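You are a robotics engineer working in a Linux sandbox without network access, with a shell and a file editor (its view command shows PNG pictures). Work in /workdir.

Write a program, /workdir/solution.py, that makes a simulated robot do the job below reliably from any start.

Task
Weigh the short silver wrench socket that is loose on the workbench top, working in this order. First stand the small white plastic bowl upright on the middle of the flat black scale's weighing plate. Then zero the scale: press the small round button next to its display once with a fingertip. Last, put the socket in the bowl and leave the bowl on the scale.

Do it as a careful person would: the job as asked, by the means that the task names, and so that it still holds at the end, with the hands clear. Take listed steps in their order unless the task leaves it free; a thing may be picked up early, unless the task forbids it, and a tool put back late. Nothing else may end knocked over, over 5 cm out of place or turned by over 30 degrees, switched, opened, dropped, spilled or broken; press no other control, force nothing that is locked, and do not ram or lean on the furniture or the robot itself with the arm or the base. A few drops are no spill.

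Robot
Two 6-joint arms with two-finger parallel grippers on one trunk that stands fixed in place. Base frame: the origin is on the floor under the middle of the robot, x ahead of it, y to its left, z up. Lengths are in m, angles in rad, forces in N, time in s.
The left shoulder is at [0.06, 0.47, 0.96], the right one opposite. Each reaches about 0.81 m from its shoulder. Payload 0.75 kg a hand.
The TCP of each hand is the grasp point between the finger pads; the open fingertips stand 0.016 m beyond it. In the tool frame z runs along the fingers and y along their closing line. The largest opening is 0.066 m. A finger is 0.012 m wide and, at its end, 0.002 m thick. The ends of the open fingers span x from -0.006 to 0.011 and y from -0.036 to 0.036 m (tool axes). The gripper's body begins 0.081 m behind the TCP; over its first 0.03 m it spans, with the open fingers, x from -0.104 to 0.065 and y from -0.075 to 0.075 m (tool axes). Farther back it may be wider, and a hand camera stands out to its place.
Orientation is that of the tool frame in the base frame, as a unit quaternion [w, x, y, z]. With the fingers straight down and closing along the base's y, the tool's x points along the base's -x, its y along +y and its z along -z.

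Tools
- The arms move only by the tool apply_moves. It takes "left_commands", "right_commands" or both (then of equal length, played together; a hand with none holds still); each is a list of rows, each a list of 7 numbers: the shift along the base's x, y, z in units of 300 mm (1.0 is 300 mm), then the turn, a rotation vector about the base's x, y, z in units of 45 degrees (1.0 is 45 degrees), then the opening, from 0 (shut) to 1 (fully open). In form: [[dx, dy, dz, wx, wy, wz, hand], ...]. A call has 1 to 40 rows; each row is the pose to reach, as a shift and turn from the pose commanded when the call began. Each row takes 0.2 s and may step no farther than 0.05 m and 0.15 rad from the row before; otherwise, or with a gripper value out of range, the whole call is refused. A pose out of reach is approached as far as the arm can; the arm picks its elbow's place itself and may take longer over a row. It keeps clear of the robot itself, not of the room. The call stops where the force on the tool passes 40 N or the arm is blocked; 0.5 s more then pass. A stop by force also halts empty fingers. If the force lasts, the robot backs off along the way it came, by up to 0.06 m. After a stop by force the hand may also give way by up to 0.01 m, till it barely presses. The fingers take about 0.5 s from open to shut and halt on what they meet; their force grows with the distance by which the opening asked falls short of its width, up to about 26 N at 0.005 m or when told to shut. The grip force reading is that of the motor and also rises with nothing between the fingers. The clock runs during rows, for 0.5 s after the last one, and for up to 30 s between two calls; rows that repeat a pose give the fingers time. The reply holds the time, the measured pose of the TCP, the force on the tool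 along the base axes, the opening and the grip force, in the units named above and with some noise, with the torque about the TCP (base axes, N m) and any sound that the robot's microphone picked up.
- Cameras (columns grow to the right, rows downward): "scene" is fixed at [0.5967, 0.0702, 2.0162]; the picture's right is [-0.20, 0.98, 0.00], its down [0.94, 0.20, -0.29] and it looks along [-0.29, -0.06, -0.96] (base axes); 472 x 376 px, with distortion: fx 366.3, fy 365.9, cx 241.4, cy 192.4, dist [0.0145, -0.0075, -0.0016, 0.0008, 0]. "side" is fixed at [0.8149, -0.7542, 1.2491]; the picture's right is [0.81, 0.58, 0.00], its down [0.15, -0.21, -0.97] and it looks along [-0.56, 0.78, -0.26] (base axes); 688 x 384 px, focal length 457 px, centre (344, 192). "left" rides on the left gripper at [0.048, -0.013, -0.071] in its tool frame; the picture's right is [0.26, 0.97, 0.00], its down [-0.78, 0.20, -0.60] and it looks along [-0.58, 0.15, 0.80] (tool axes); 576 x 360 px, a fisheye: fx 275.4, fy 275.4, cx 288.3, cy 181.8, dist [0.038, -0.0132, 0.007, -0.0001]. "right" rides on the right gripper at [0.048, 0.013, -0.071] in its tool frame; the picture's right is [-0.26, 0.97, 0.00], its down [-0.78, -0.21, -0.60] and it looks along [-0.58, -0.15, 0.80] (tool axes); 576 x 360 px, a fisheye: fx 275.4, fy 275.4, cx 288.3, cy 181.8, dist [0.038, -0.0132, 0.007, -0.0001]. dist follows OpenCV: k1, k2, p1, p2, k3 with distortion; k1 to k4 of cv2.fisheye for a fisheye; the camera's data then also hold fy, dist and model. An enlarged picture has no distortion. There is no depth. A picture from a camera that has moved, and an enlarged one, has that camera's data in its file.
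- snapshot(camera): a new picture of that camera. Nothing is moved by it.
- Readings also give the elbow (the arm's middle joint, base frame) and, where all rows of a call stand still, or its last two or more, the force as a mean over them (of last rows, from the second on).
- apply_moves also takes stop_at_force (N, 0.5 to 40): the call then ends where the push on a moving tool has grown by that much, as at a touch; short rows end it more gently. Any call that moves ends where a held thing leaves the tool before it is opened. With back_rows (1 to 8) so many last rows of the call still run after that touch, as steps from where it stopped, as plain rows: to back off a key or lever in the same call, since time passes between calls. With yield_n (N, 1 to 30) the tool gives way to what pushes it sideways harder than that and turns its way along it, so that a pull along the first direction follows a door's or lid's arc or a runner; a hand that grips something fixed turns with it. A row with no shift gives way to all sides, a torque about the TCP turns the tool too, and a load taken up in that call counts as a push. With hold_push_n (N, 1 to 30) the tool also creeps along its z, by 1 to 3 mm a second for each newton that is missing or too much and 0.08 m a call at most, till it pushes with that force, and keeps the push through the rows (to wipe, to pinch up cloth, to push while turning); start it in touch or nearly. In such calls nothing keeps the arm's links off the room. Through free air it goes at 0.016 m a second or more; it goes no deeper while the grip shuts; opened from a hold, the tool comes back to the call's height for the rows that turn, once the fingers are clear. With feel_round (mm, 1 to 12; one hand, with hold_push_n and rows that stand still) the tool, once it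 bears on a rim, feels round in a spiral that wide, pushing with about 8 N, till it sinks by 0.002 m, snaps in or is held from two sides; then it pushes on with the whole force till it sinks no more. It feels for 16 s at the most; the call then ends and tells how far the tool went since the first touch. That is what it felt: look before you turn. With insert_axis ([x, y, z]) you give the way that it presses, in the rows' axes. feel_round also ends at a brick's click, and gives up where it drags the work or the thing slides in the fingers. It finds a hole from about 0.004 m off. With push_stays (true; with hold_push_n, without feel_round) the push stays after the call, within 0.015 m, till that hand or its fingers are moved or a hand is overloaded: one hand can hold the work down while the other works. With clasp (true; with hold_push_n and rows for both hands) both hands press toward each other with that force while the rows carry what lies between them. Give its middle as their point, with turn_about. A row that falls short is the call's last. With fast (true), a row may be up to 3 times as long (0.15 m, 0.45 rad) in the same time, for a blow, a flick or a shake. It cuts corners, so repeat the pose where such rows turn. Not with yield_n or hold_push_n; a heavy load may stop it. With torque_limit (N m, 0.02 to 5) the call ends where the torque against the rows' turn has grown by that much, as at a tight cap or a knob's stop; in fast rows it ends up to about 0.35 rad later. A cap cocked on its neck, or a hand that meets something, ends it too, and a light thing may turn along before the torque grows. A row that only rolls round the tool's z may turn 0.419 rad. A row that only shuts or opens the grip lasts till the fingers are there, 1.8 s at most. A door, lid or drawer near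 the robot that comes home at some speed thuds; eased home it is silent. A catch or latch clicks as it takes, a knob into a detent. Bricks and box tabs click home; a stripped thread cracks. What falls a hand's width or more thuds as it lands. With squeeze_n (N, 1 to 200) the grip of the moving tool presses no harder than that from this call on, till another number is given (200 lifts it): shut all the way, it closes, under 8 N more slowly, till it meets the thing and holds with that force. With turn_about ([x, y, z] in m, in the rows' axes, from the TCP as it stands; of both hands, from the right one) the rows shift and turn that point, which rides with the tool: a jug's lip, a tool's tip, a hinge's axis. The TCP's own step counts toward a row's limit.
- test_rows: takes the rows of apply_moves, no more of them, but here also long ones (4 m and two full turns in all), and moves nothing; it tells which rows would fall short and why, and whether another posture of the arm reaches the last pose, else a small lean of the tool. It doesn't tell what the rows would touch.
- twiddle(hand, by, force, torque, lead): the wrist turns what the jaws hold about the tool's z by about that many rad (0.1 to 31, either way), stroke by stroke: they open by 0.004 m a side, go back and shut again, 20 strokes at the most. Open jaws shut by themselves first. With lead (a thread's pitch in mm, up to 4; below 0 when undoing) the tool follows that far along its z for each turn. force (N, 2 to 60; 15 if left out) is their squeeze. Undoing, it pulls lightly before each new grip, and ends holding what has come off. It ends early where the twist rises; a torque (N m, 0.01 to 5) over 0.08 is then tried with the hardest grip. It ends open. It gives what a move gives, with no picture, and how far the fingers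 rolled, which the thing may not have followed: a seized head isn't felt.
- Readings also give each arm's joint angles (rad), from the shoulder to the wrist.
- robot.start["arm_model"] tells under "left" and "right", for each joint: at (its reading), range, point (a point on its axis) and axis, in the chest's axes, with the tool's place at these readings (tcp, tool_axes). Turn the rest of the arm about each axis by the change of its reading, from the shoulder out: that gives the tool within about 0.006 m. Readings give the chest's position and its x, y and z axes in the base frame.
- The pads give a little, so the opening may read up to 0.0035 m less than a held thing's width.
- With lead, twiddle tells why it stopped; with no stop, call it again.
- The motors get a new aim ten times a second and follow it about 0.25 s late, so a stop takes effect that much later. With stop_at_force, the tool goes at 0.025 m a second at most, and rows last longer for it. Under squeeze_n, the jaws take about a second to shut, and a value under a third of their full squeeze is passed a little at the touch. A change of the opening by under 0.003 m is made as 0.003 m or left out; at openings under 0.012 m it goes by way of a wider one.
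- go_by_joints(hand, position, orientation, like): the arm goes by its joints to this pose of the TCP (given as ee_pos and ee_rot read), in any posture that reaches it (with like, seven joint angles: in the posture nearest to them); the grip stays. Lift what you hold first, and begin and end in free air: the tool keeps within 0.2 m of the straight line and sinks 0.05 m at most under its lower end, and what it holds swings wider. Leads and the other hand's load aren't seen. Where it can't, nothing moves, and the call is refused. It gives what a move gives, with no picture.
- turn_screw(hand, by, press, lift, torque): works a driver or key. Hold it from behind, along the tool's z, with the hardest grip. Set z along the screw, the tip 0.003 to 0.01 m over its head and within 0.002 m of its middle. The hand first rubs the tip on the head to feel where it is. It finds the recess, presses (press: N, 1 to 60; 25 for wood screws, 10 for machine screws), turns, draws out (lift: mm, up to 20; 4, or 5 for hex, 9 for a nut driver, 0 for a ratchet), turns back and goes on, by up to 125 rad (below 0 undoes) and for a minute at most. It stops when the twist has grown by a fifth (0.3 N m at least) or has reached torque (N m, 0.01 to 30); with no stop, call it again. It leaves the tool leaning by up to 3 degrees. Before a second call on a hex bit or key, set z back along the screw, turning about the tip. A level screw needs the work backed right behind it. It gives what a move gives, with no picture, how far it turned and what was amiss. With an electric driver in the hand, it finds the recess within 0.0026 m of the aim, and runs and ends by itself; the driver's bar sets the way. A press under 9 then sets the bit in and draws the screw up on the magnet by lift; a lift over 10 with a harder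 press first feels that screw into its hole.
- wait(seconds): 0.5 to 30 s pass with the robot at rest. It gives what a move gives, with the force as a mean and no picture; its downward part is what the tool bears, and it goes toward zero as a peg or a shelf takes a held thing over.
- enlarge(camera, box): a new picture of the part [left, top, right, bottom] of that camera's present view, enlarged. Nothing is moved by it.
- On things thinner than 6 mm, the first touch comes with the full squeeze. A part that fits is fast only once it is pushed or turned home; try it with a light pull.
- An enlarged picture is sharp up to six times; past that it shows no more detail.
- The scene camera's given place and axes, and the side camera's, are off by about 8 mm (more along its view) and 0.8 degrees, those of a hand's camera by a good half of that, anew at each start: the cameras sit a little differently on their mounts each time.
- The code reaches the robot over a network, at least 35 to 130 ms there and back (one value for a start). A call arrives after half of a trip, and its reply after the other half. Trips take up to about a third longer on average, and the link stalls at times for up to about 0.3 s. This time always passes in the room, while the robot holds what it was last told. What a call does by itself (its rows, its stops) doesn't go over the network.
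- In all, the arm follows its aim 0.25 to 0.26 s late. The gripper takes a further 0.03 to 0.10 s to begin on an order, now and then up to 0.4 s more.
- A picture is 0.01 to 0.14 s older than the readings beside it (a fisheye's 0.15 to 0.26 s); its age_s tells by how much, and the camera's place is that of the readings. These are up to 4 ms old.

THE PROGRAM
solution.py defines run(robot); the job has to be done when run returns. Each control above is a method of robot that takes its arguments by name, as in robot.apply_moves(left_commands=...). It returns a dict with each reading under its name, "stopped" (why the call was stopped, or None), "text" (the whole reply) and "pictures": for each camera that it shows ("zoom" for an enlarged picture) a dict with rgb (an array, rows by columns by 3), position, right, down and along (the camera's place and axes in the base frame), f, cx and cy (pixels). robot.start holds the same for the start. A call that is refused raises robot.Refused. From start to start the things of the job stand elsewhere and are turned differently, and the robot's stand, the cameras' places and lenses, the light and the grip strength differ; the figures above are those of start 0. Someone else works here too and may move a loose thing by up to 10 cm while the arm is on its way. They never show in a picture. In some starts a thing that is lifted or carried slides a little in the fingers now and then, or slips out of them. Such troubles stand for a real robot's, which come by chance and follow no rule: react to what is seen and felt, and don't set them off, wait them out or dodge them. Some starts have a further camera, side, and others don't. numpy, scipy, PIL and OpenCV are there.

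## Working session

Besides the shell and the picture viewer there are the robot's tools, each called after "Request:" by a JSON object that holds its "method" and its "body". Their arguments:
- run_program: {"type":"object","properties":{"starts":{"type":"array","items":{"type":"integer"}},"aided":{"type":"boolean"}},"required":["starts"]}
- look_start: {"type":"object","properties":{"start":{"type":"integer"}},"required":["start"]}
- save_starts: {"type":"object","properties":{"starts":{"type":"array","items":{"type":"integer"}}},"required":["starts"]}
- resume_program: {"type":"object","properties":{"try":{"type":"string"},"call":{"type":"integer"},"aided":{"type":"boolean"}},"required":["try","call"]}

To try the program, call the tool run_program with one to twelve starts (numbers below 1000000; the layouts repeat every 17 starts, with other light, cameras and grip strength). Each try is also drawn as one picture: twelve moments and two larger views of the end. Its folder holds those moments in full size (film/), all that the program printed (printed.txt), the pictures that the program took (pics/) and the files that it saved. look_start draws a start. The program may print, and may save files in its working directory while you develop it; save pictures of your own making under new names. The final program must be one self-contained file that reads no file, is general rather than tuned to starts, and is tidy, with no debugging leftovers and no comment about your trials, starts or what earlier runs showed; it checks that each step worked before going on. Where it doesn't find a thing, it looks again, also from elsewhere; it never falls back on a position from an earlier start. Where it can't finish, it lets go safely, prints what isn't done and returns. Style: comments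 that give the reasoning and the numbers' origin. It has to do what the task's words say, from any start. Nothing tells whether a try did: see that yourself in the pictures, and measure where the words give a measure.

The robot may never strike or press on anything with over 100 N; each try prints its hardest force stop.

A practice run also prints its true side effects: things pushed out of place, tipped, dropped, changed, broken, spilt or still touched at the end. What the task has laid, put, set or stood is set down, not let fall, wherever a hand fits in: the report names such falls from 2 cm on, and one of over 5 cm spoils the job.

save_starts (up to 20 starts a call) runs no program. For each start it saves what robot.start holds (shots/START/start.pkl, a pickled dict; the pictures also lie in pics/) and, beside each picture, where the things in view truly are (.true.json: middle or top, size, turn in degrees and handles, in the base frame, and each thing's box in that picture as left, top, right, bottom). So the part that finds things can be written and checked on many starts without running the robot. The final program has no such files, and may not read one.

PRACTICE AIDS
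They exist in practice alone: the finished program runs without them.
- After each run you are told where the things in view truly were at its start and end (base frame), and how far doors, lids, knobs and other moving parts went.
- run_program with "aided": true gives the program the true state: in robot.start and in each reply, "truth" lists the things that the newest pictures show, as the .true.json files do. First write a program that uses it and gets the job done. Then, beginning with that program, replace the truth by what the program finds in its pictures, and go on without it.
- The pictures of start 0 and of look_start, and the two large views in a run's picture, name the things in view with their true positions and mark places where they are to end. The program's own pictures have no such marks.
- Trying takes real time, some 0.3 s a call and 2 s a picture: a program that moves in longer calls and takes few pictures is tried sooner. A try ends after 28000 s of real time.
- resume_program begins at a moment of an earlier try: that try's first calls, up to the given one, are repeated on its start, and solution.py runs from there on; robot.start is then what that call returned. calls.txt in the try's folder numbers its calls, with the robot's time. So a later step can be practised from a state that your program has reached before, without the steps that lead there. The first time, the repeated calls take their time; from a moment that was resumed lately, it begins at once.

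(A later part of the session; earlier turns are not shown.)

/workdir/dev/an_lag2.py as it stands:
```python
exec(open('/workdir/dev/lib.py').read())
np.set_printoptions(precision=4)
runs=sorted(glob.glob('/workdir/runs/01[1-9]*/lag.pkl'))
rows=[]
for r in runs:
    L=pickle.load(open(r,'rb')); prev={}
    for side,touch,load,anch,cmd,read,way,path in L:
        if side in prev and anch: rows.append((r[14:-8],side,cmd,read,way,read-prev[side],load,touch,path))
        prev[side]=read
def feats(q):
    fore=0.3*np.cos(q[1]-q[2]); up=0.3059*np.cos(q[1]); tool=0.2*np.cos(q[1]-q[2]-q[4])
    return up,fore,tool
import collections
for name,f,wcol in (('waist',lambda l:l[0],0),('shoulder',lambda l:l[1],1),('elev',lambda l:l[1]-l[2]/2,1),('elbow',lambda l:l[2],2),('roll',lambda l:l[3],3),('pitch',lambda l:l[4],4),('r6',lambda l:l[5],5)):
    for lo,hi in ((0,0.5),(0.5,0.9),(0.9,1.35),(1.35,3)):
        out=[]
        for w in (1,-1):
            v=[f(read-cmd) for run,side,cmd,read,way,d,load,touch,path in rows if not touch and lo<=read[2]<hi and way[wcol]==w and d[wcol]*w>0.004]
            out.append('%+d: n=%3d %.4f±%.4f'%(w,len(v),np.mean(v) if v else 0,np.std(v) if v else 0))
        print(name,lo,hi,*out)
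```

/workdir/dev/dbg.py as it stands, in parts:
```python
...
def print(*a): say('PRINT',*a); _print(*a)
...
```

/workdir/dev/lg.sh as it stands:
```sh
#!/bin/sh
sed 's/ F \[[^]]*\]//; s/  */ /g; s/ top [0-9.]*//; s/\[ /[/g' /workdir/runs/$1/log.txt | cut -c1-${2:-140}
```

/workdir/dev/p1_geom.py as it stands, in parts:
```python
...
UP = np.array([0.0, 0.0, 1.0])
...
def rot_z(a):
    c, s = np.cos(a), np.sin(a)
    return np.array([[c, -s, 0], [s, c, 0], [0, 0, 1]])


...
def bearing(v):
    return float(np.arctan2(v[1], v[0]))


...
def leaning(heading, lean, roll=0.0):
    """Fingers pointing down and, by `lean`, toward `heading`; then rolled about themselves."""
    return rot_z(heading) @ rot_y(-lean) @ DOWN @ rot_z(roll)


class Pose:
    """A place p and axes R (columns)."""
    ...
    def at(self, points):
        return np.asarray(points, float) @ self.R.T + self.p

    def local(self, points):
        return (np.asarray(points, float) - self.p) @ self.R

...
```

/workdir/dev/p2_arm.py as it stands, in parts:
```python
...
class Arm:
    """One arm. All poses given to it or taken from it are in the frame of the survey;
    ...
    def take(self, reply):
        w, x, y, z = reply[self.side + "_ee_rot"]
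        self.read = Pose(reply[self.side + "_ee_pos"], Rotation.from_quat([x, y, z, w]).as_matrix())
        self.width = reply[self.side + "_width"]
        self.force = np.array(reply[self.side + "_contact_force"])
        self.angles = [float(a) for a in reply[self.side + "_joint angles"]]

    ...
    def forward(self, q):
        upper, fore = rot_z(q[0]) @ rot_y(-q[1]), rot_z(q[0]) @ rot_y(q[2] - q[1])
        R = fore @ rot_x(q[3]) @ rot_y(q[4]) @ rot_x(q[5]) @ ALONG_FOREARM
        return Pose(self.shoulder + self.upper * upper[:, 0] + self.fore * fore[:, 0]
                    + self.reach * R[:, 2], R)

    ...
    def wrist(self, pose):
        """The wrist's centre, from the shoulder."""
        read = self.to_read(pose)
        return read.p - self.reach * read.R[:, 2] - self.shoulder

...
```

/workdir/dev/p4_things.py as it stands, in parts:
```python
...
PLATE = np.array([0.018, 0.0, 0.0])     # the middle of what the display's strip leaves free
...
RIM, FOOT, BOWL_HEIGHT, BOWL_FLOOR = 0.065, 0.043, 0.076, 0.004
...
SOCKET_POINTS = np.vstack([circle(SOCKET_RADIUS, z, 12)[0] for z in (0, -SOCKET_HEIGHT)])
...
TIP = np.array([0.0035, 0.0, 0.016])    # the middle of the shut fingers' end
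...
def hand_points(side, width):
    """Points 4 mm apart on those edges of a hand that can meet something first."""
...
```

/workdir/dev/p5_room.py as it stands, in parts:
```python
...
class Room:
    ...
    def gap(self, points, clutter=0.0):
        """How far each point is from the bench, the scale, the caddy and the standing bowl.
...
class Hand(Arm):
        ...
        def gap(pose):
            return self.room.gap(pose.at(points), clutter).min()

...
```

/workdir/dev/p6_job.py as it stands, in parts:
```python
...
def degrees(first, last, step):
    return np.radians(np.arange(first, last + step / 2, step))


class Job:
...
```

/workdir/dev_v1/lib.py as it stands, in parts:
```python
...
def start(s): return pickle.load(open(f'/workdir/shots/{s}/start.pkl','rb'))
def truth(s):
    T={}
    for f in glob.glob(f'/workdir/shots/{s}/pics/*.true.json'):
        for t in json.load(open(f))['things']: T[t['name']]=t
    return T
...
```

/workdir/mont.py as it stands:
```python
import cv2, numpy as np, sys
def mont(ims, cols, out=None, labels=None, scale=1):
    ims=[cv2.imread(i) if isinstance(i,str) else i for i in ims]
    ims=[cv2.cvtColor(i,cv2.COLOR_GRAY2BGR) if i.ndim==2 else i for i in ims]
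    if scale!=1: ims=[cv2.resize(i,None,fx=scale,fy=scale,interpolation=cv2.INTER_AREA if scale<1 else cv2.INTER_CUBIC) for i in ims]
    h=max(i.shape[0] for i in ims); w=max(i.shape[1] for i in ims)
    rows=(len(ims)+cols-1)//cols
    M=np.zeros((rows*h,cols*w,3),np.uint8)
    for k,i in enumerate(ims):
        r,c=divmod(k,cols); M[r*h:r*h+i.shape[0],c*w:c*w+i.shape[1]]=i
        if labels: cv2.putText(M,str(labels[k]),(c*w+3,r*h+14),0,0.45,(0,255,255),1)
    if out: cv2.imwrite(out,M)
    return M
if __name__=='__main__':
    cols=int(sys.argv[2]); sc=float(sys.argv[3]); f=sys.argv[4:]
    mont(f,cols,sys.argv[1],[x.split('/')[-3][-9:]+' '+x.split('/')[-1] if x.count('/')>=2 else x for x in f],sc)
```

```bash
cd /workdir/dev; cat > an_lag3.py <<'EOF'
exec(open('/workdir/dev/an_lag2.py').read().split('import collections')[0])
X=[];Y=[];M=[]
for run,side,cmd,read,way,d,load,touch,path in rows:
    if touch or d[1]*way[1]<0.008: continue
    lag=read-cmd
    up,fore,tool=feats(read)
    e=lag[1]-(lag[2]-(0.006-0.008*way[2]))/2
    X.append([1,up+fore,tool,way[1],way[1]*(up+fore),load>0]); Y.append(e); M.append((run,side,read[2],way[1]))
X=np.array(X,float);Y=np.array(Y)
for cols in ([1,3],[0,1,3],[0,1,3,4],[1,4],[0,1,2,3,4],[0,1,2,3,4,5]):
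    w=np.ones(len(Y))
    for _ in range(5):
        c=np.linalg.lstsq(X[:,cols]*w[:,None],Y*w,rcond=None)[0]; r=Y-X[:,cols]@c; w=1/(1+(r/0.006)**2)**.5
    far=X[:,1]>0.5
    print(cols,c,'rms %.4f far %.4f mad %.4f'%(r.std(),r[far].std(),np.median(abs(r[far]))))
import collections
g=collections.defaultdict(list)
for m,x,e in zip(M,X,r):
    if x[1]>0.5: g[m[0],m[1],m[3]].append(e)
for k in sorted(g): print(k,len(g[k]),'%.4f %.4f'%(np.mean(g[k]),np.std(g[k])))
EOF
python an_lag3.py
```

```text
[1, 3] [-0.0535 -0.0202] rms 0.0049 far 0.0036 mad 0.0025
[0, 1, 3] [ 0.0126 -0.0802 -0.0203] rms 0.0039 far 0.0036 mad 0.0030
[0, 1, 3, 4] [ 0.0042 -0.0635 -0.0063 -0.0311] rms 0.0027 far 0.0031 mad 0.0014
[1, 4] [-0.0549 -0.0446] rms 0.0030 far 0.0034 mad 0.0019
[0, 1, 2, 3, 4] [ 0.0044 -0.0626 -0.012  -0.0067 -0.0303] rms 0.0026 far 0.0030 mad 0.0014
[0, 1, 2, 3, 4, 5] [ 0.0036 -0.0608 -0.0091 -0.006  -0.0317 -0.001 ] rms 0.0026 far 0.0029 mad 0.0013
('011_start1', 'right', np.float64(-1.0)) 4 -0.0029 0.0020
('011_start1', 'right', np.float64(1.0)) 1 0.0064 0.0000
('012_start13', 'left', np.float64(-1.0)) 3 -0.0010 0.0003
('012_start13', 'left', np.float64(1.0)) 2 0.0026 0.0000
('012_start13', 'right', np.float64(-1.0)) 10 0.0002 0.0034
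('012_start13', 'right', np.float64(1.0)) 5 -0.0001 0.0030
('012_start16', 'left', np.float64(-1.0)) 2 0.0015 0.0006
('012_start16', 'left', np.float64(1.0)) 1 0.0023 0.0000
('012_start16', 'right', np.float64(-1.0)) 5 0.0000 0.0012
('012_start16', 'right', np.float64(1.0)) 2 0.0034 0.0009
('012_start3', 'left', np.float64(-1.0)) 2 -0.0068 0.0029
('012_start3', 'left', np.float64(1.0)) 1 0.0001 0.0000
('012_start3', 'right', np.float64(-1.0)) 14 0.0009 0.0016
('012_start3', 'right', np.float64(1.0)) 4 0.0019 0.0013
('012_start4', 'left', np.float64(-1.0)) 9 0.0025 0.0035
('012_start4', 'left', np.float64(1.0)) 6 -0.0002 0.0011
('012_start4', 'right', np.float64(-1.0)) 3 -0.0025 0.0033
('012_start5', 'left', np.float64(-1.0)) 2 0.0002 0.0005
('012_start5', 'left', np.float64(1.0)) 2 0.0010 0.0012
('012_start5', 'right', np.float64(-1.0)) 5 -0.0008 0.0008
('012_start5', 'right', np.float64(1.0)) 2 0.0032 0.0001
```

```bash
cd /workdir/dev; cat > an_lag4.py <<'EOF'
exec(open('/workdir/dev/an_lag2.py').read().split('import collections')[0])
class Rb: start=start(0)
A=Arm(Rb,'left')
def lagm(q,way):
    reach=0.3059*np.cos(q[1])+0.3*np.cos(q[1]-q[2])
    return np.array([0,-0.055*reach,0.006,0,0.001,0])-way*np.array([0.003,0.045*reach,0.008,0.0015,0.005,0.002])
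E=[]
for run,side,cmd,read,way,d,load,touch,path in rows:
    if touch or read[2]>1.4: continue
    pred=A.forward(cmd+lagm(read,way)); act=A.forward(read)
    e=rot_z(read[0]).T@(act.p-pred.p)*1e3
    E.append((*e,read[2],abs(d[1]),d[1]*way[1]))
E=np.array(E); np.set_printoptions(precision=1)
for lo,hi in ((0,.3),(.3,.5),(.5,.9),(.9,1.4)):
    for a,b in ((-9,0.005),(0.005,0.025),(0.025,9)):
        m=(E[:,3]>=lo)&(E[:,3]<hi)&(E[:,5]>=a)&(E[:,5]<b)
        if m.any(): print(lo,hi,a,b,m.sum(),'mean',E[m,:3].mean(0),'sd',E[m,:3].std(0),'max',abs(E[m,:3]).max(0))
EOF
python an_lag4.py
```

```text
0 0.3 -9 0.005 7 mean [ 0.1 -0.1 -3.2] sd [0.7 1.2 6.2] max [ 1.   2.2 13.7]
0 0.3 0.005 0.025 5 mean [ 0.2 -0.3 -3.3] sd [1.3 0.9 5.4] max [ 2.1  2.1 11. ]
0 0.3 0.025 9 11 mean [-0.  -0.1 -1.2] sd [0.7 1.  2.1] max [1.2 2.  5.6]
0.3 0.5 -9 0.005 3 mean [-0.4  0.3 -1.7] sd [0.1 0.2 0.2] max [0.5 0.7 2. ]
0.3 0.5 0.005 0.025 8 mean [-0.5 -0.9 -1.4] sd [1.2 0.9 1.5] max [2.2 2.4 3.3]
0.3 0.5 0.025 9 16 mean [-0.4  0.4 -0.9] sd [1.  1.1 2.2] max [1.9 2.4 7.1]
0.5 0.9 -9 0.005 18 mean [ 0.2 -0.5  1.7] sd [1.3 0.9 5.6] max [ 3.5  1.8 13.1]
0.5 0.9 0.005 0.025 18 mean [-0.2 -0.1  1.2] sd [0.6 0.8 2.4] max [1.4 2.1 6.3]
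0.5 0.9 0.025 9 39 mean [-0.2 -0.1 -0.1] sd [1.  0.8 1.9] max [2.2 1.7 4.8]
0.9 1.4 -9 0.005 10 mean [-0.3  0.4 -1.2] sd [0.5 1.1 2. ] max [1.1 2.2 3.9]
0.9 1.4 0.005 0.025 33 mean [ 0.1 -0.2 -0.2] sd [0.6 1.  1.2] max [1.4 2.8 3. ]
0.9 1.4 0.025 9 44 mean [-0.3 -0.2 -0. ] sd [0.8 0.8 1.3] max [2.  1.9 3. ]
```

```bash
cd /workdir/dev; cat t_drop.py; ./lg.sh 012_start16 150 | tail -32
```

```text
exec(open('/workdir/dev/lib.py').read())
class Fake:
    def __init__(s,d): s.start=d
for s in (5,13,3,16,4):
    T=truth(s); job=Job(Fake(start(s))); room=job.room
    room.scale=Pose(np.array(T['parts scale']['centre'])+0.009*UP); room.bench=0.9
    room.bowl=Pose(room.scale.at(PLATE)+BOWL_HEIGHT*UP)
    for hand in job.hands:
        out=[]
        for lean in (0.1,0.3):
          for ov in (0.012,0.008):
            sock=Pose([0,0,0]); R=leaning(0,lean); take=Pose(sock.p-(ov-0.003)*UP-R@(TIP-[0,0,0.003]),R)
            b=min(job.drops(hand,take.local(SOCKET_POINTS)),key=lambda o:o[0],default=None)
            out.append(None if b is None else '%.0fmm L%.0f b%.2f'%(b[2]*1e3,np.degrees(angle(b[1].R[:,2],-UP)),hand.joints(b[1])[2]))
        print(s,hand.side,'%.3f'%flat(room.bowl.p-hand.shoulder),out)
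 74.6 locate#62 socket scene OK seen 0.86 match 0.61 -guess [1. 3.3 5.8] tilt 0.3 -true [-8. 2.9 -2.2] 0
 74.6 adjust r [-6.1 0.3 -8.7] [0.9 1.3 -2.9]
 74.6 plan reach the socket [0.0313] 0.0s
 76.6 move#63 r to [561.8 -329.9 967.7] lean 15 bend 1.11 err [-0.2 -0.5 -1.8] w 0.0660
 77.7 locate#65 socket hand OK seen 1.00 match 1.00 -guess [1.1 0.4 -0.3] tilt 1.1 -true [-7.9 -0.1 -8.4] 0
 77.7 adjust r [-7.2 -0.1 -8.4] [0.9 1.3 -2.9]
 80.2 move#66 r to [566.8 -328.5 933.3] lean 15 bend 1.15 err [-0.9 0.9 0. ] w 0.0498
 80.2 settle [-0.9 0.9 0. ]
 81.4 grip 0.0 0.0249
 83.2 move#68 r to [566.2 -327.7 956.3] lean 15 bend 1.10 err [0.9 0.4 -4.4] w 0.0249
 84.3 locate#70 socket hand OK seen 0.76 match 0.97 -guess [2.1 1.6 -1.5] tilt 0.8 -true [-6.9 0.5 -9.4] 0
 84.3 plan reach into the bowl [0.0341] 0.1s
 88.8 move#71 r to [553.8 -26.5 1045.9] lean 38 bend 0.28 err [-1.2 0.4 3.9] w 0.0249
 89.8 locate#73 bowl hand OK seen 0.69 match 0.90 -guess [-0.9 -8.3 -7.2] tilt 1.3 -true [-8.9 -3. -9.2] 0
 89.8 adjust r [-6.9 6.9 -1.8] [2.1 0.8 -2.9]
 91.1 locate#75 socket hand OK seen 0.76 match 0.97 -guess [-0.4 -0.4 0.2] tilt 23.7 -true [-11.4 3.4 -3.5] 23
 91.1 plan reach into the bowl [0.0328] 0.1s
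 94.3 move#76 r to [573.4 -9.1 993.7] lean 38 bend 0.22 err [-1.8 -1.4 -2.6] w 0.0249
 96.5 settle [0.2 1.6 -6. ]
 97.8 move#79 r to [575.9 -7. 983.7] lean 38 bend 0.22 err [0.4 -0.1 -0.8] w 0.0249
 98.9 grip 0.030899999999999997 0.0309
102.3 move#81 r to [547.9 -31.4 1074.5] lean 38 bend 0.20 err [0.2 -1.6 -3.8] w 0.0309
107.6 move#82 r to [253.1 -463.1 1158.2] lean 2 bend 1.48 err [-7.9 0.5 -2.2] w 0.0660
107.6 locate#83 scale scene OK seen 1.00 match 0.92 -guess [-0.1 -0.1 -0.4] tilt 1.5 -true [-9.7 4.9 -2.4] 0
107.6 find scale [560.3 -5. 915.9]
107.6 locate#84 bowl scene OK seen 1.00 match 1.00 -guess [1.9 3.3 14.3] tilt 0.3 -true [-5.1 10.6 12.2] 0
107.6 find bowl [579.6 -4.8 991.9]
107.6 off centre True [1.3 0. ]
107.6 filled True [4049, 1247, 585, 419, 279]
107.6 zero? False
107.6 PRINT Done: the socket is in the bowl, on the scale that was zeroed with it.
107.6 END 86 calls 37 pictures
```

```bash
cd /workdir/dev; cat > t_drop2.py <<'EOF'
exec(open('/workdir/dev/lib.py').read())
from scipy.optimize import differential_evolution
class Fake:
    def __init__(s,d): s.start=d
for s in (13,3,16):
    T=truth(s); job=Job(Fake(start(s))); room=job.room
    room.scale=Pose(np.array(T['parts scale']['centre'])+0.009*UP); room.bench=0.9
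    room.bowl=Pose(room.scale.at(PLATE)+BOWL_HEIGHT*UP)
    floor=room.bowl.at([0,0,BOWL_FLOOR-BOWL_HEIGHT])
    hand=job.hands[1]; heading=bearing(room.bowl.p-hand.shoulder); pts=hand_points(hand.side,0.032)
    for glean in (0.26,0.6):
      R=leaning(0,glean); take=Pose(-(0.009-0.002)*UP-R@(TIP-[0,0,0.002]),R); load=take.local(SOCKET_POINTS)
      for rolls in ((-1e-3,1e-3),(-1.2,1.2),(1.2,2.0),(2.0,2.8),(-2.8,-1.2)):
        def pose(x):
            lean,swing,roll,a,b,fall=x
            R=leaning(heading+swing,lean,roll); t=load@R.T; foot=np.r_[t.mean(0)[:2],t[:,2].min()]
            return Pose(floor+rot_z(heading)@[a,b,fall]-foot,R)
        def cost(x):
            P=pose(x); span=np.linalg.norm(hand.wrist(P))
            return x[5]+10*max(0,span-0.60586*np.cos(0.11))+10*max(0,0.004-room.gap(P.at(pts)).min())+10*max(0,np.hypot(x[3],x[4])-0.025)
        r=differential_evolution(cost,[(0,1.1),(-.6,.6),rolls,(-.03,.03),(-.03,.03),(0,.08)],seed=0,maxiter=60,popsize=12,polish=False)
        print(s,glean,'fall %.1f'%(r.fun*1e3),np.degrees(r.x[:3]),r.x[3:]*1e3)
EOF
python t_drop2.py
```

```text
13 0.26 fall 7.2 [31.9  0.6 -0.1] [24.4  0.1  7.2]
13 0.26 fall 7.8 [ 31.5   1.  -18.1] [23.2 -4.8  7.4]
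13 0.26 fall 21.2 [31.8 -8.2 85.8] [23.2 -1.1 21.2]
13 0.26 fall 18.7 [ 29.9  -7.7 159.1] [ 20.6 -13.2  18.7]
13 0.26 fall 19.7 [  29.3    4.7 -159.1] [17.7 14.  19.7]
13 0.6 fall 9.4 [31.9  3.2 -0. ] [22.1  1.2  9.4]
13 0.6 fall 6.0 [ 32.3  -9.5 -28.1] [ 21.7 -12.4   5.9]
13 0.6 fall 17.1 [32.3 -8.6 70.1] [24.8 -2.7 17.1]
13 0.6 fall 20.8 [ 29.  -10.3 157.9] [ 19.2 -15.   20.8]
13 0.6 fall 19.4 [ 32.6  -4.  -71.6] [24.6 -3.  18. ]
3 0.26 fall 10.8 [33.9 -6.4  0. ] [24.8 -2.5 10.6]
3 0.26 fall 12.3 [ 33.9  -2.2 -14.7] [24.6 -4.4 12.3]
3 0.26 fall 23.8 [33.5 -4.5 88.6] [24.6  1.5 23.8]
3 0.26 fall 20.2 [ 31.1  -8.4 160. ] [ 20.8 -13.1  20.2]
3 0.26 fall 23.7 [  30.4    5.7 -158.3] [16.3 15.9 23.7]
3 0.6 fall 12.1 [33.8  1.2  0. ] [23.4  0.7 12.1]
3 0.6 fall 11.2 [ 33.3  -8.4 -22.5] [ 18.6 -13.5  11.1]
3 0.6 fall 23.0 [34.2 -1.  76.2] [24.9 -0.1 23. ]
3 0.6 fall 24.3 [ 30.5  -9.7 159.4] [ 17.7 -16.8  24.3]
3 0.6 fall 26.7 [  30.8   20.  -158.4] [13.4 19.3 26.7]
16 0.26 fall 25.5 [36.7  1.5 -0.1] [-0.2  0.  25.5]
16 0.26 fall 26.1 [36.8 -5.7 -1.2] [-0.6 -1.8 26.1]
16 0.26 fall 39.8 [56.   3.8 80.3] [3.1 8.9 0.3]
16 0.26 fall 39.6 [ 39.  -12.9 158.7] [  6.7 -22.9  39.2]
16 0.26 fall 39.3 [ 61.4  26.9 -89.4] [-2.5  2.   0. ]
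16 0.6 fall 27.4 [44.1  3.6 -0. ] [24.6  1.2 27.4]
16 0.6 fall 28.4 [37.1  3.  -1. ] [-0.9 -3.  28.4]
16 0.6 fall 39.9 [58.6 -4.1 79.8] [-12.    4.4   0.6]
16 0.6 fall 41.3 [ 33.3  -9.9 159.8] [ -7.6 -18.2  41.3]
16 0.6 fall 40.8 [  57.7  -21.8 -102.9] [-15.2  -1.2   1. ]
```

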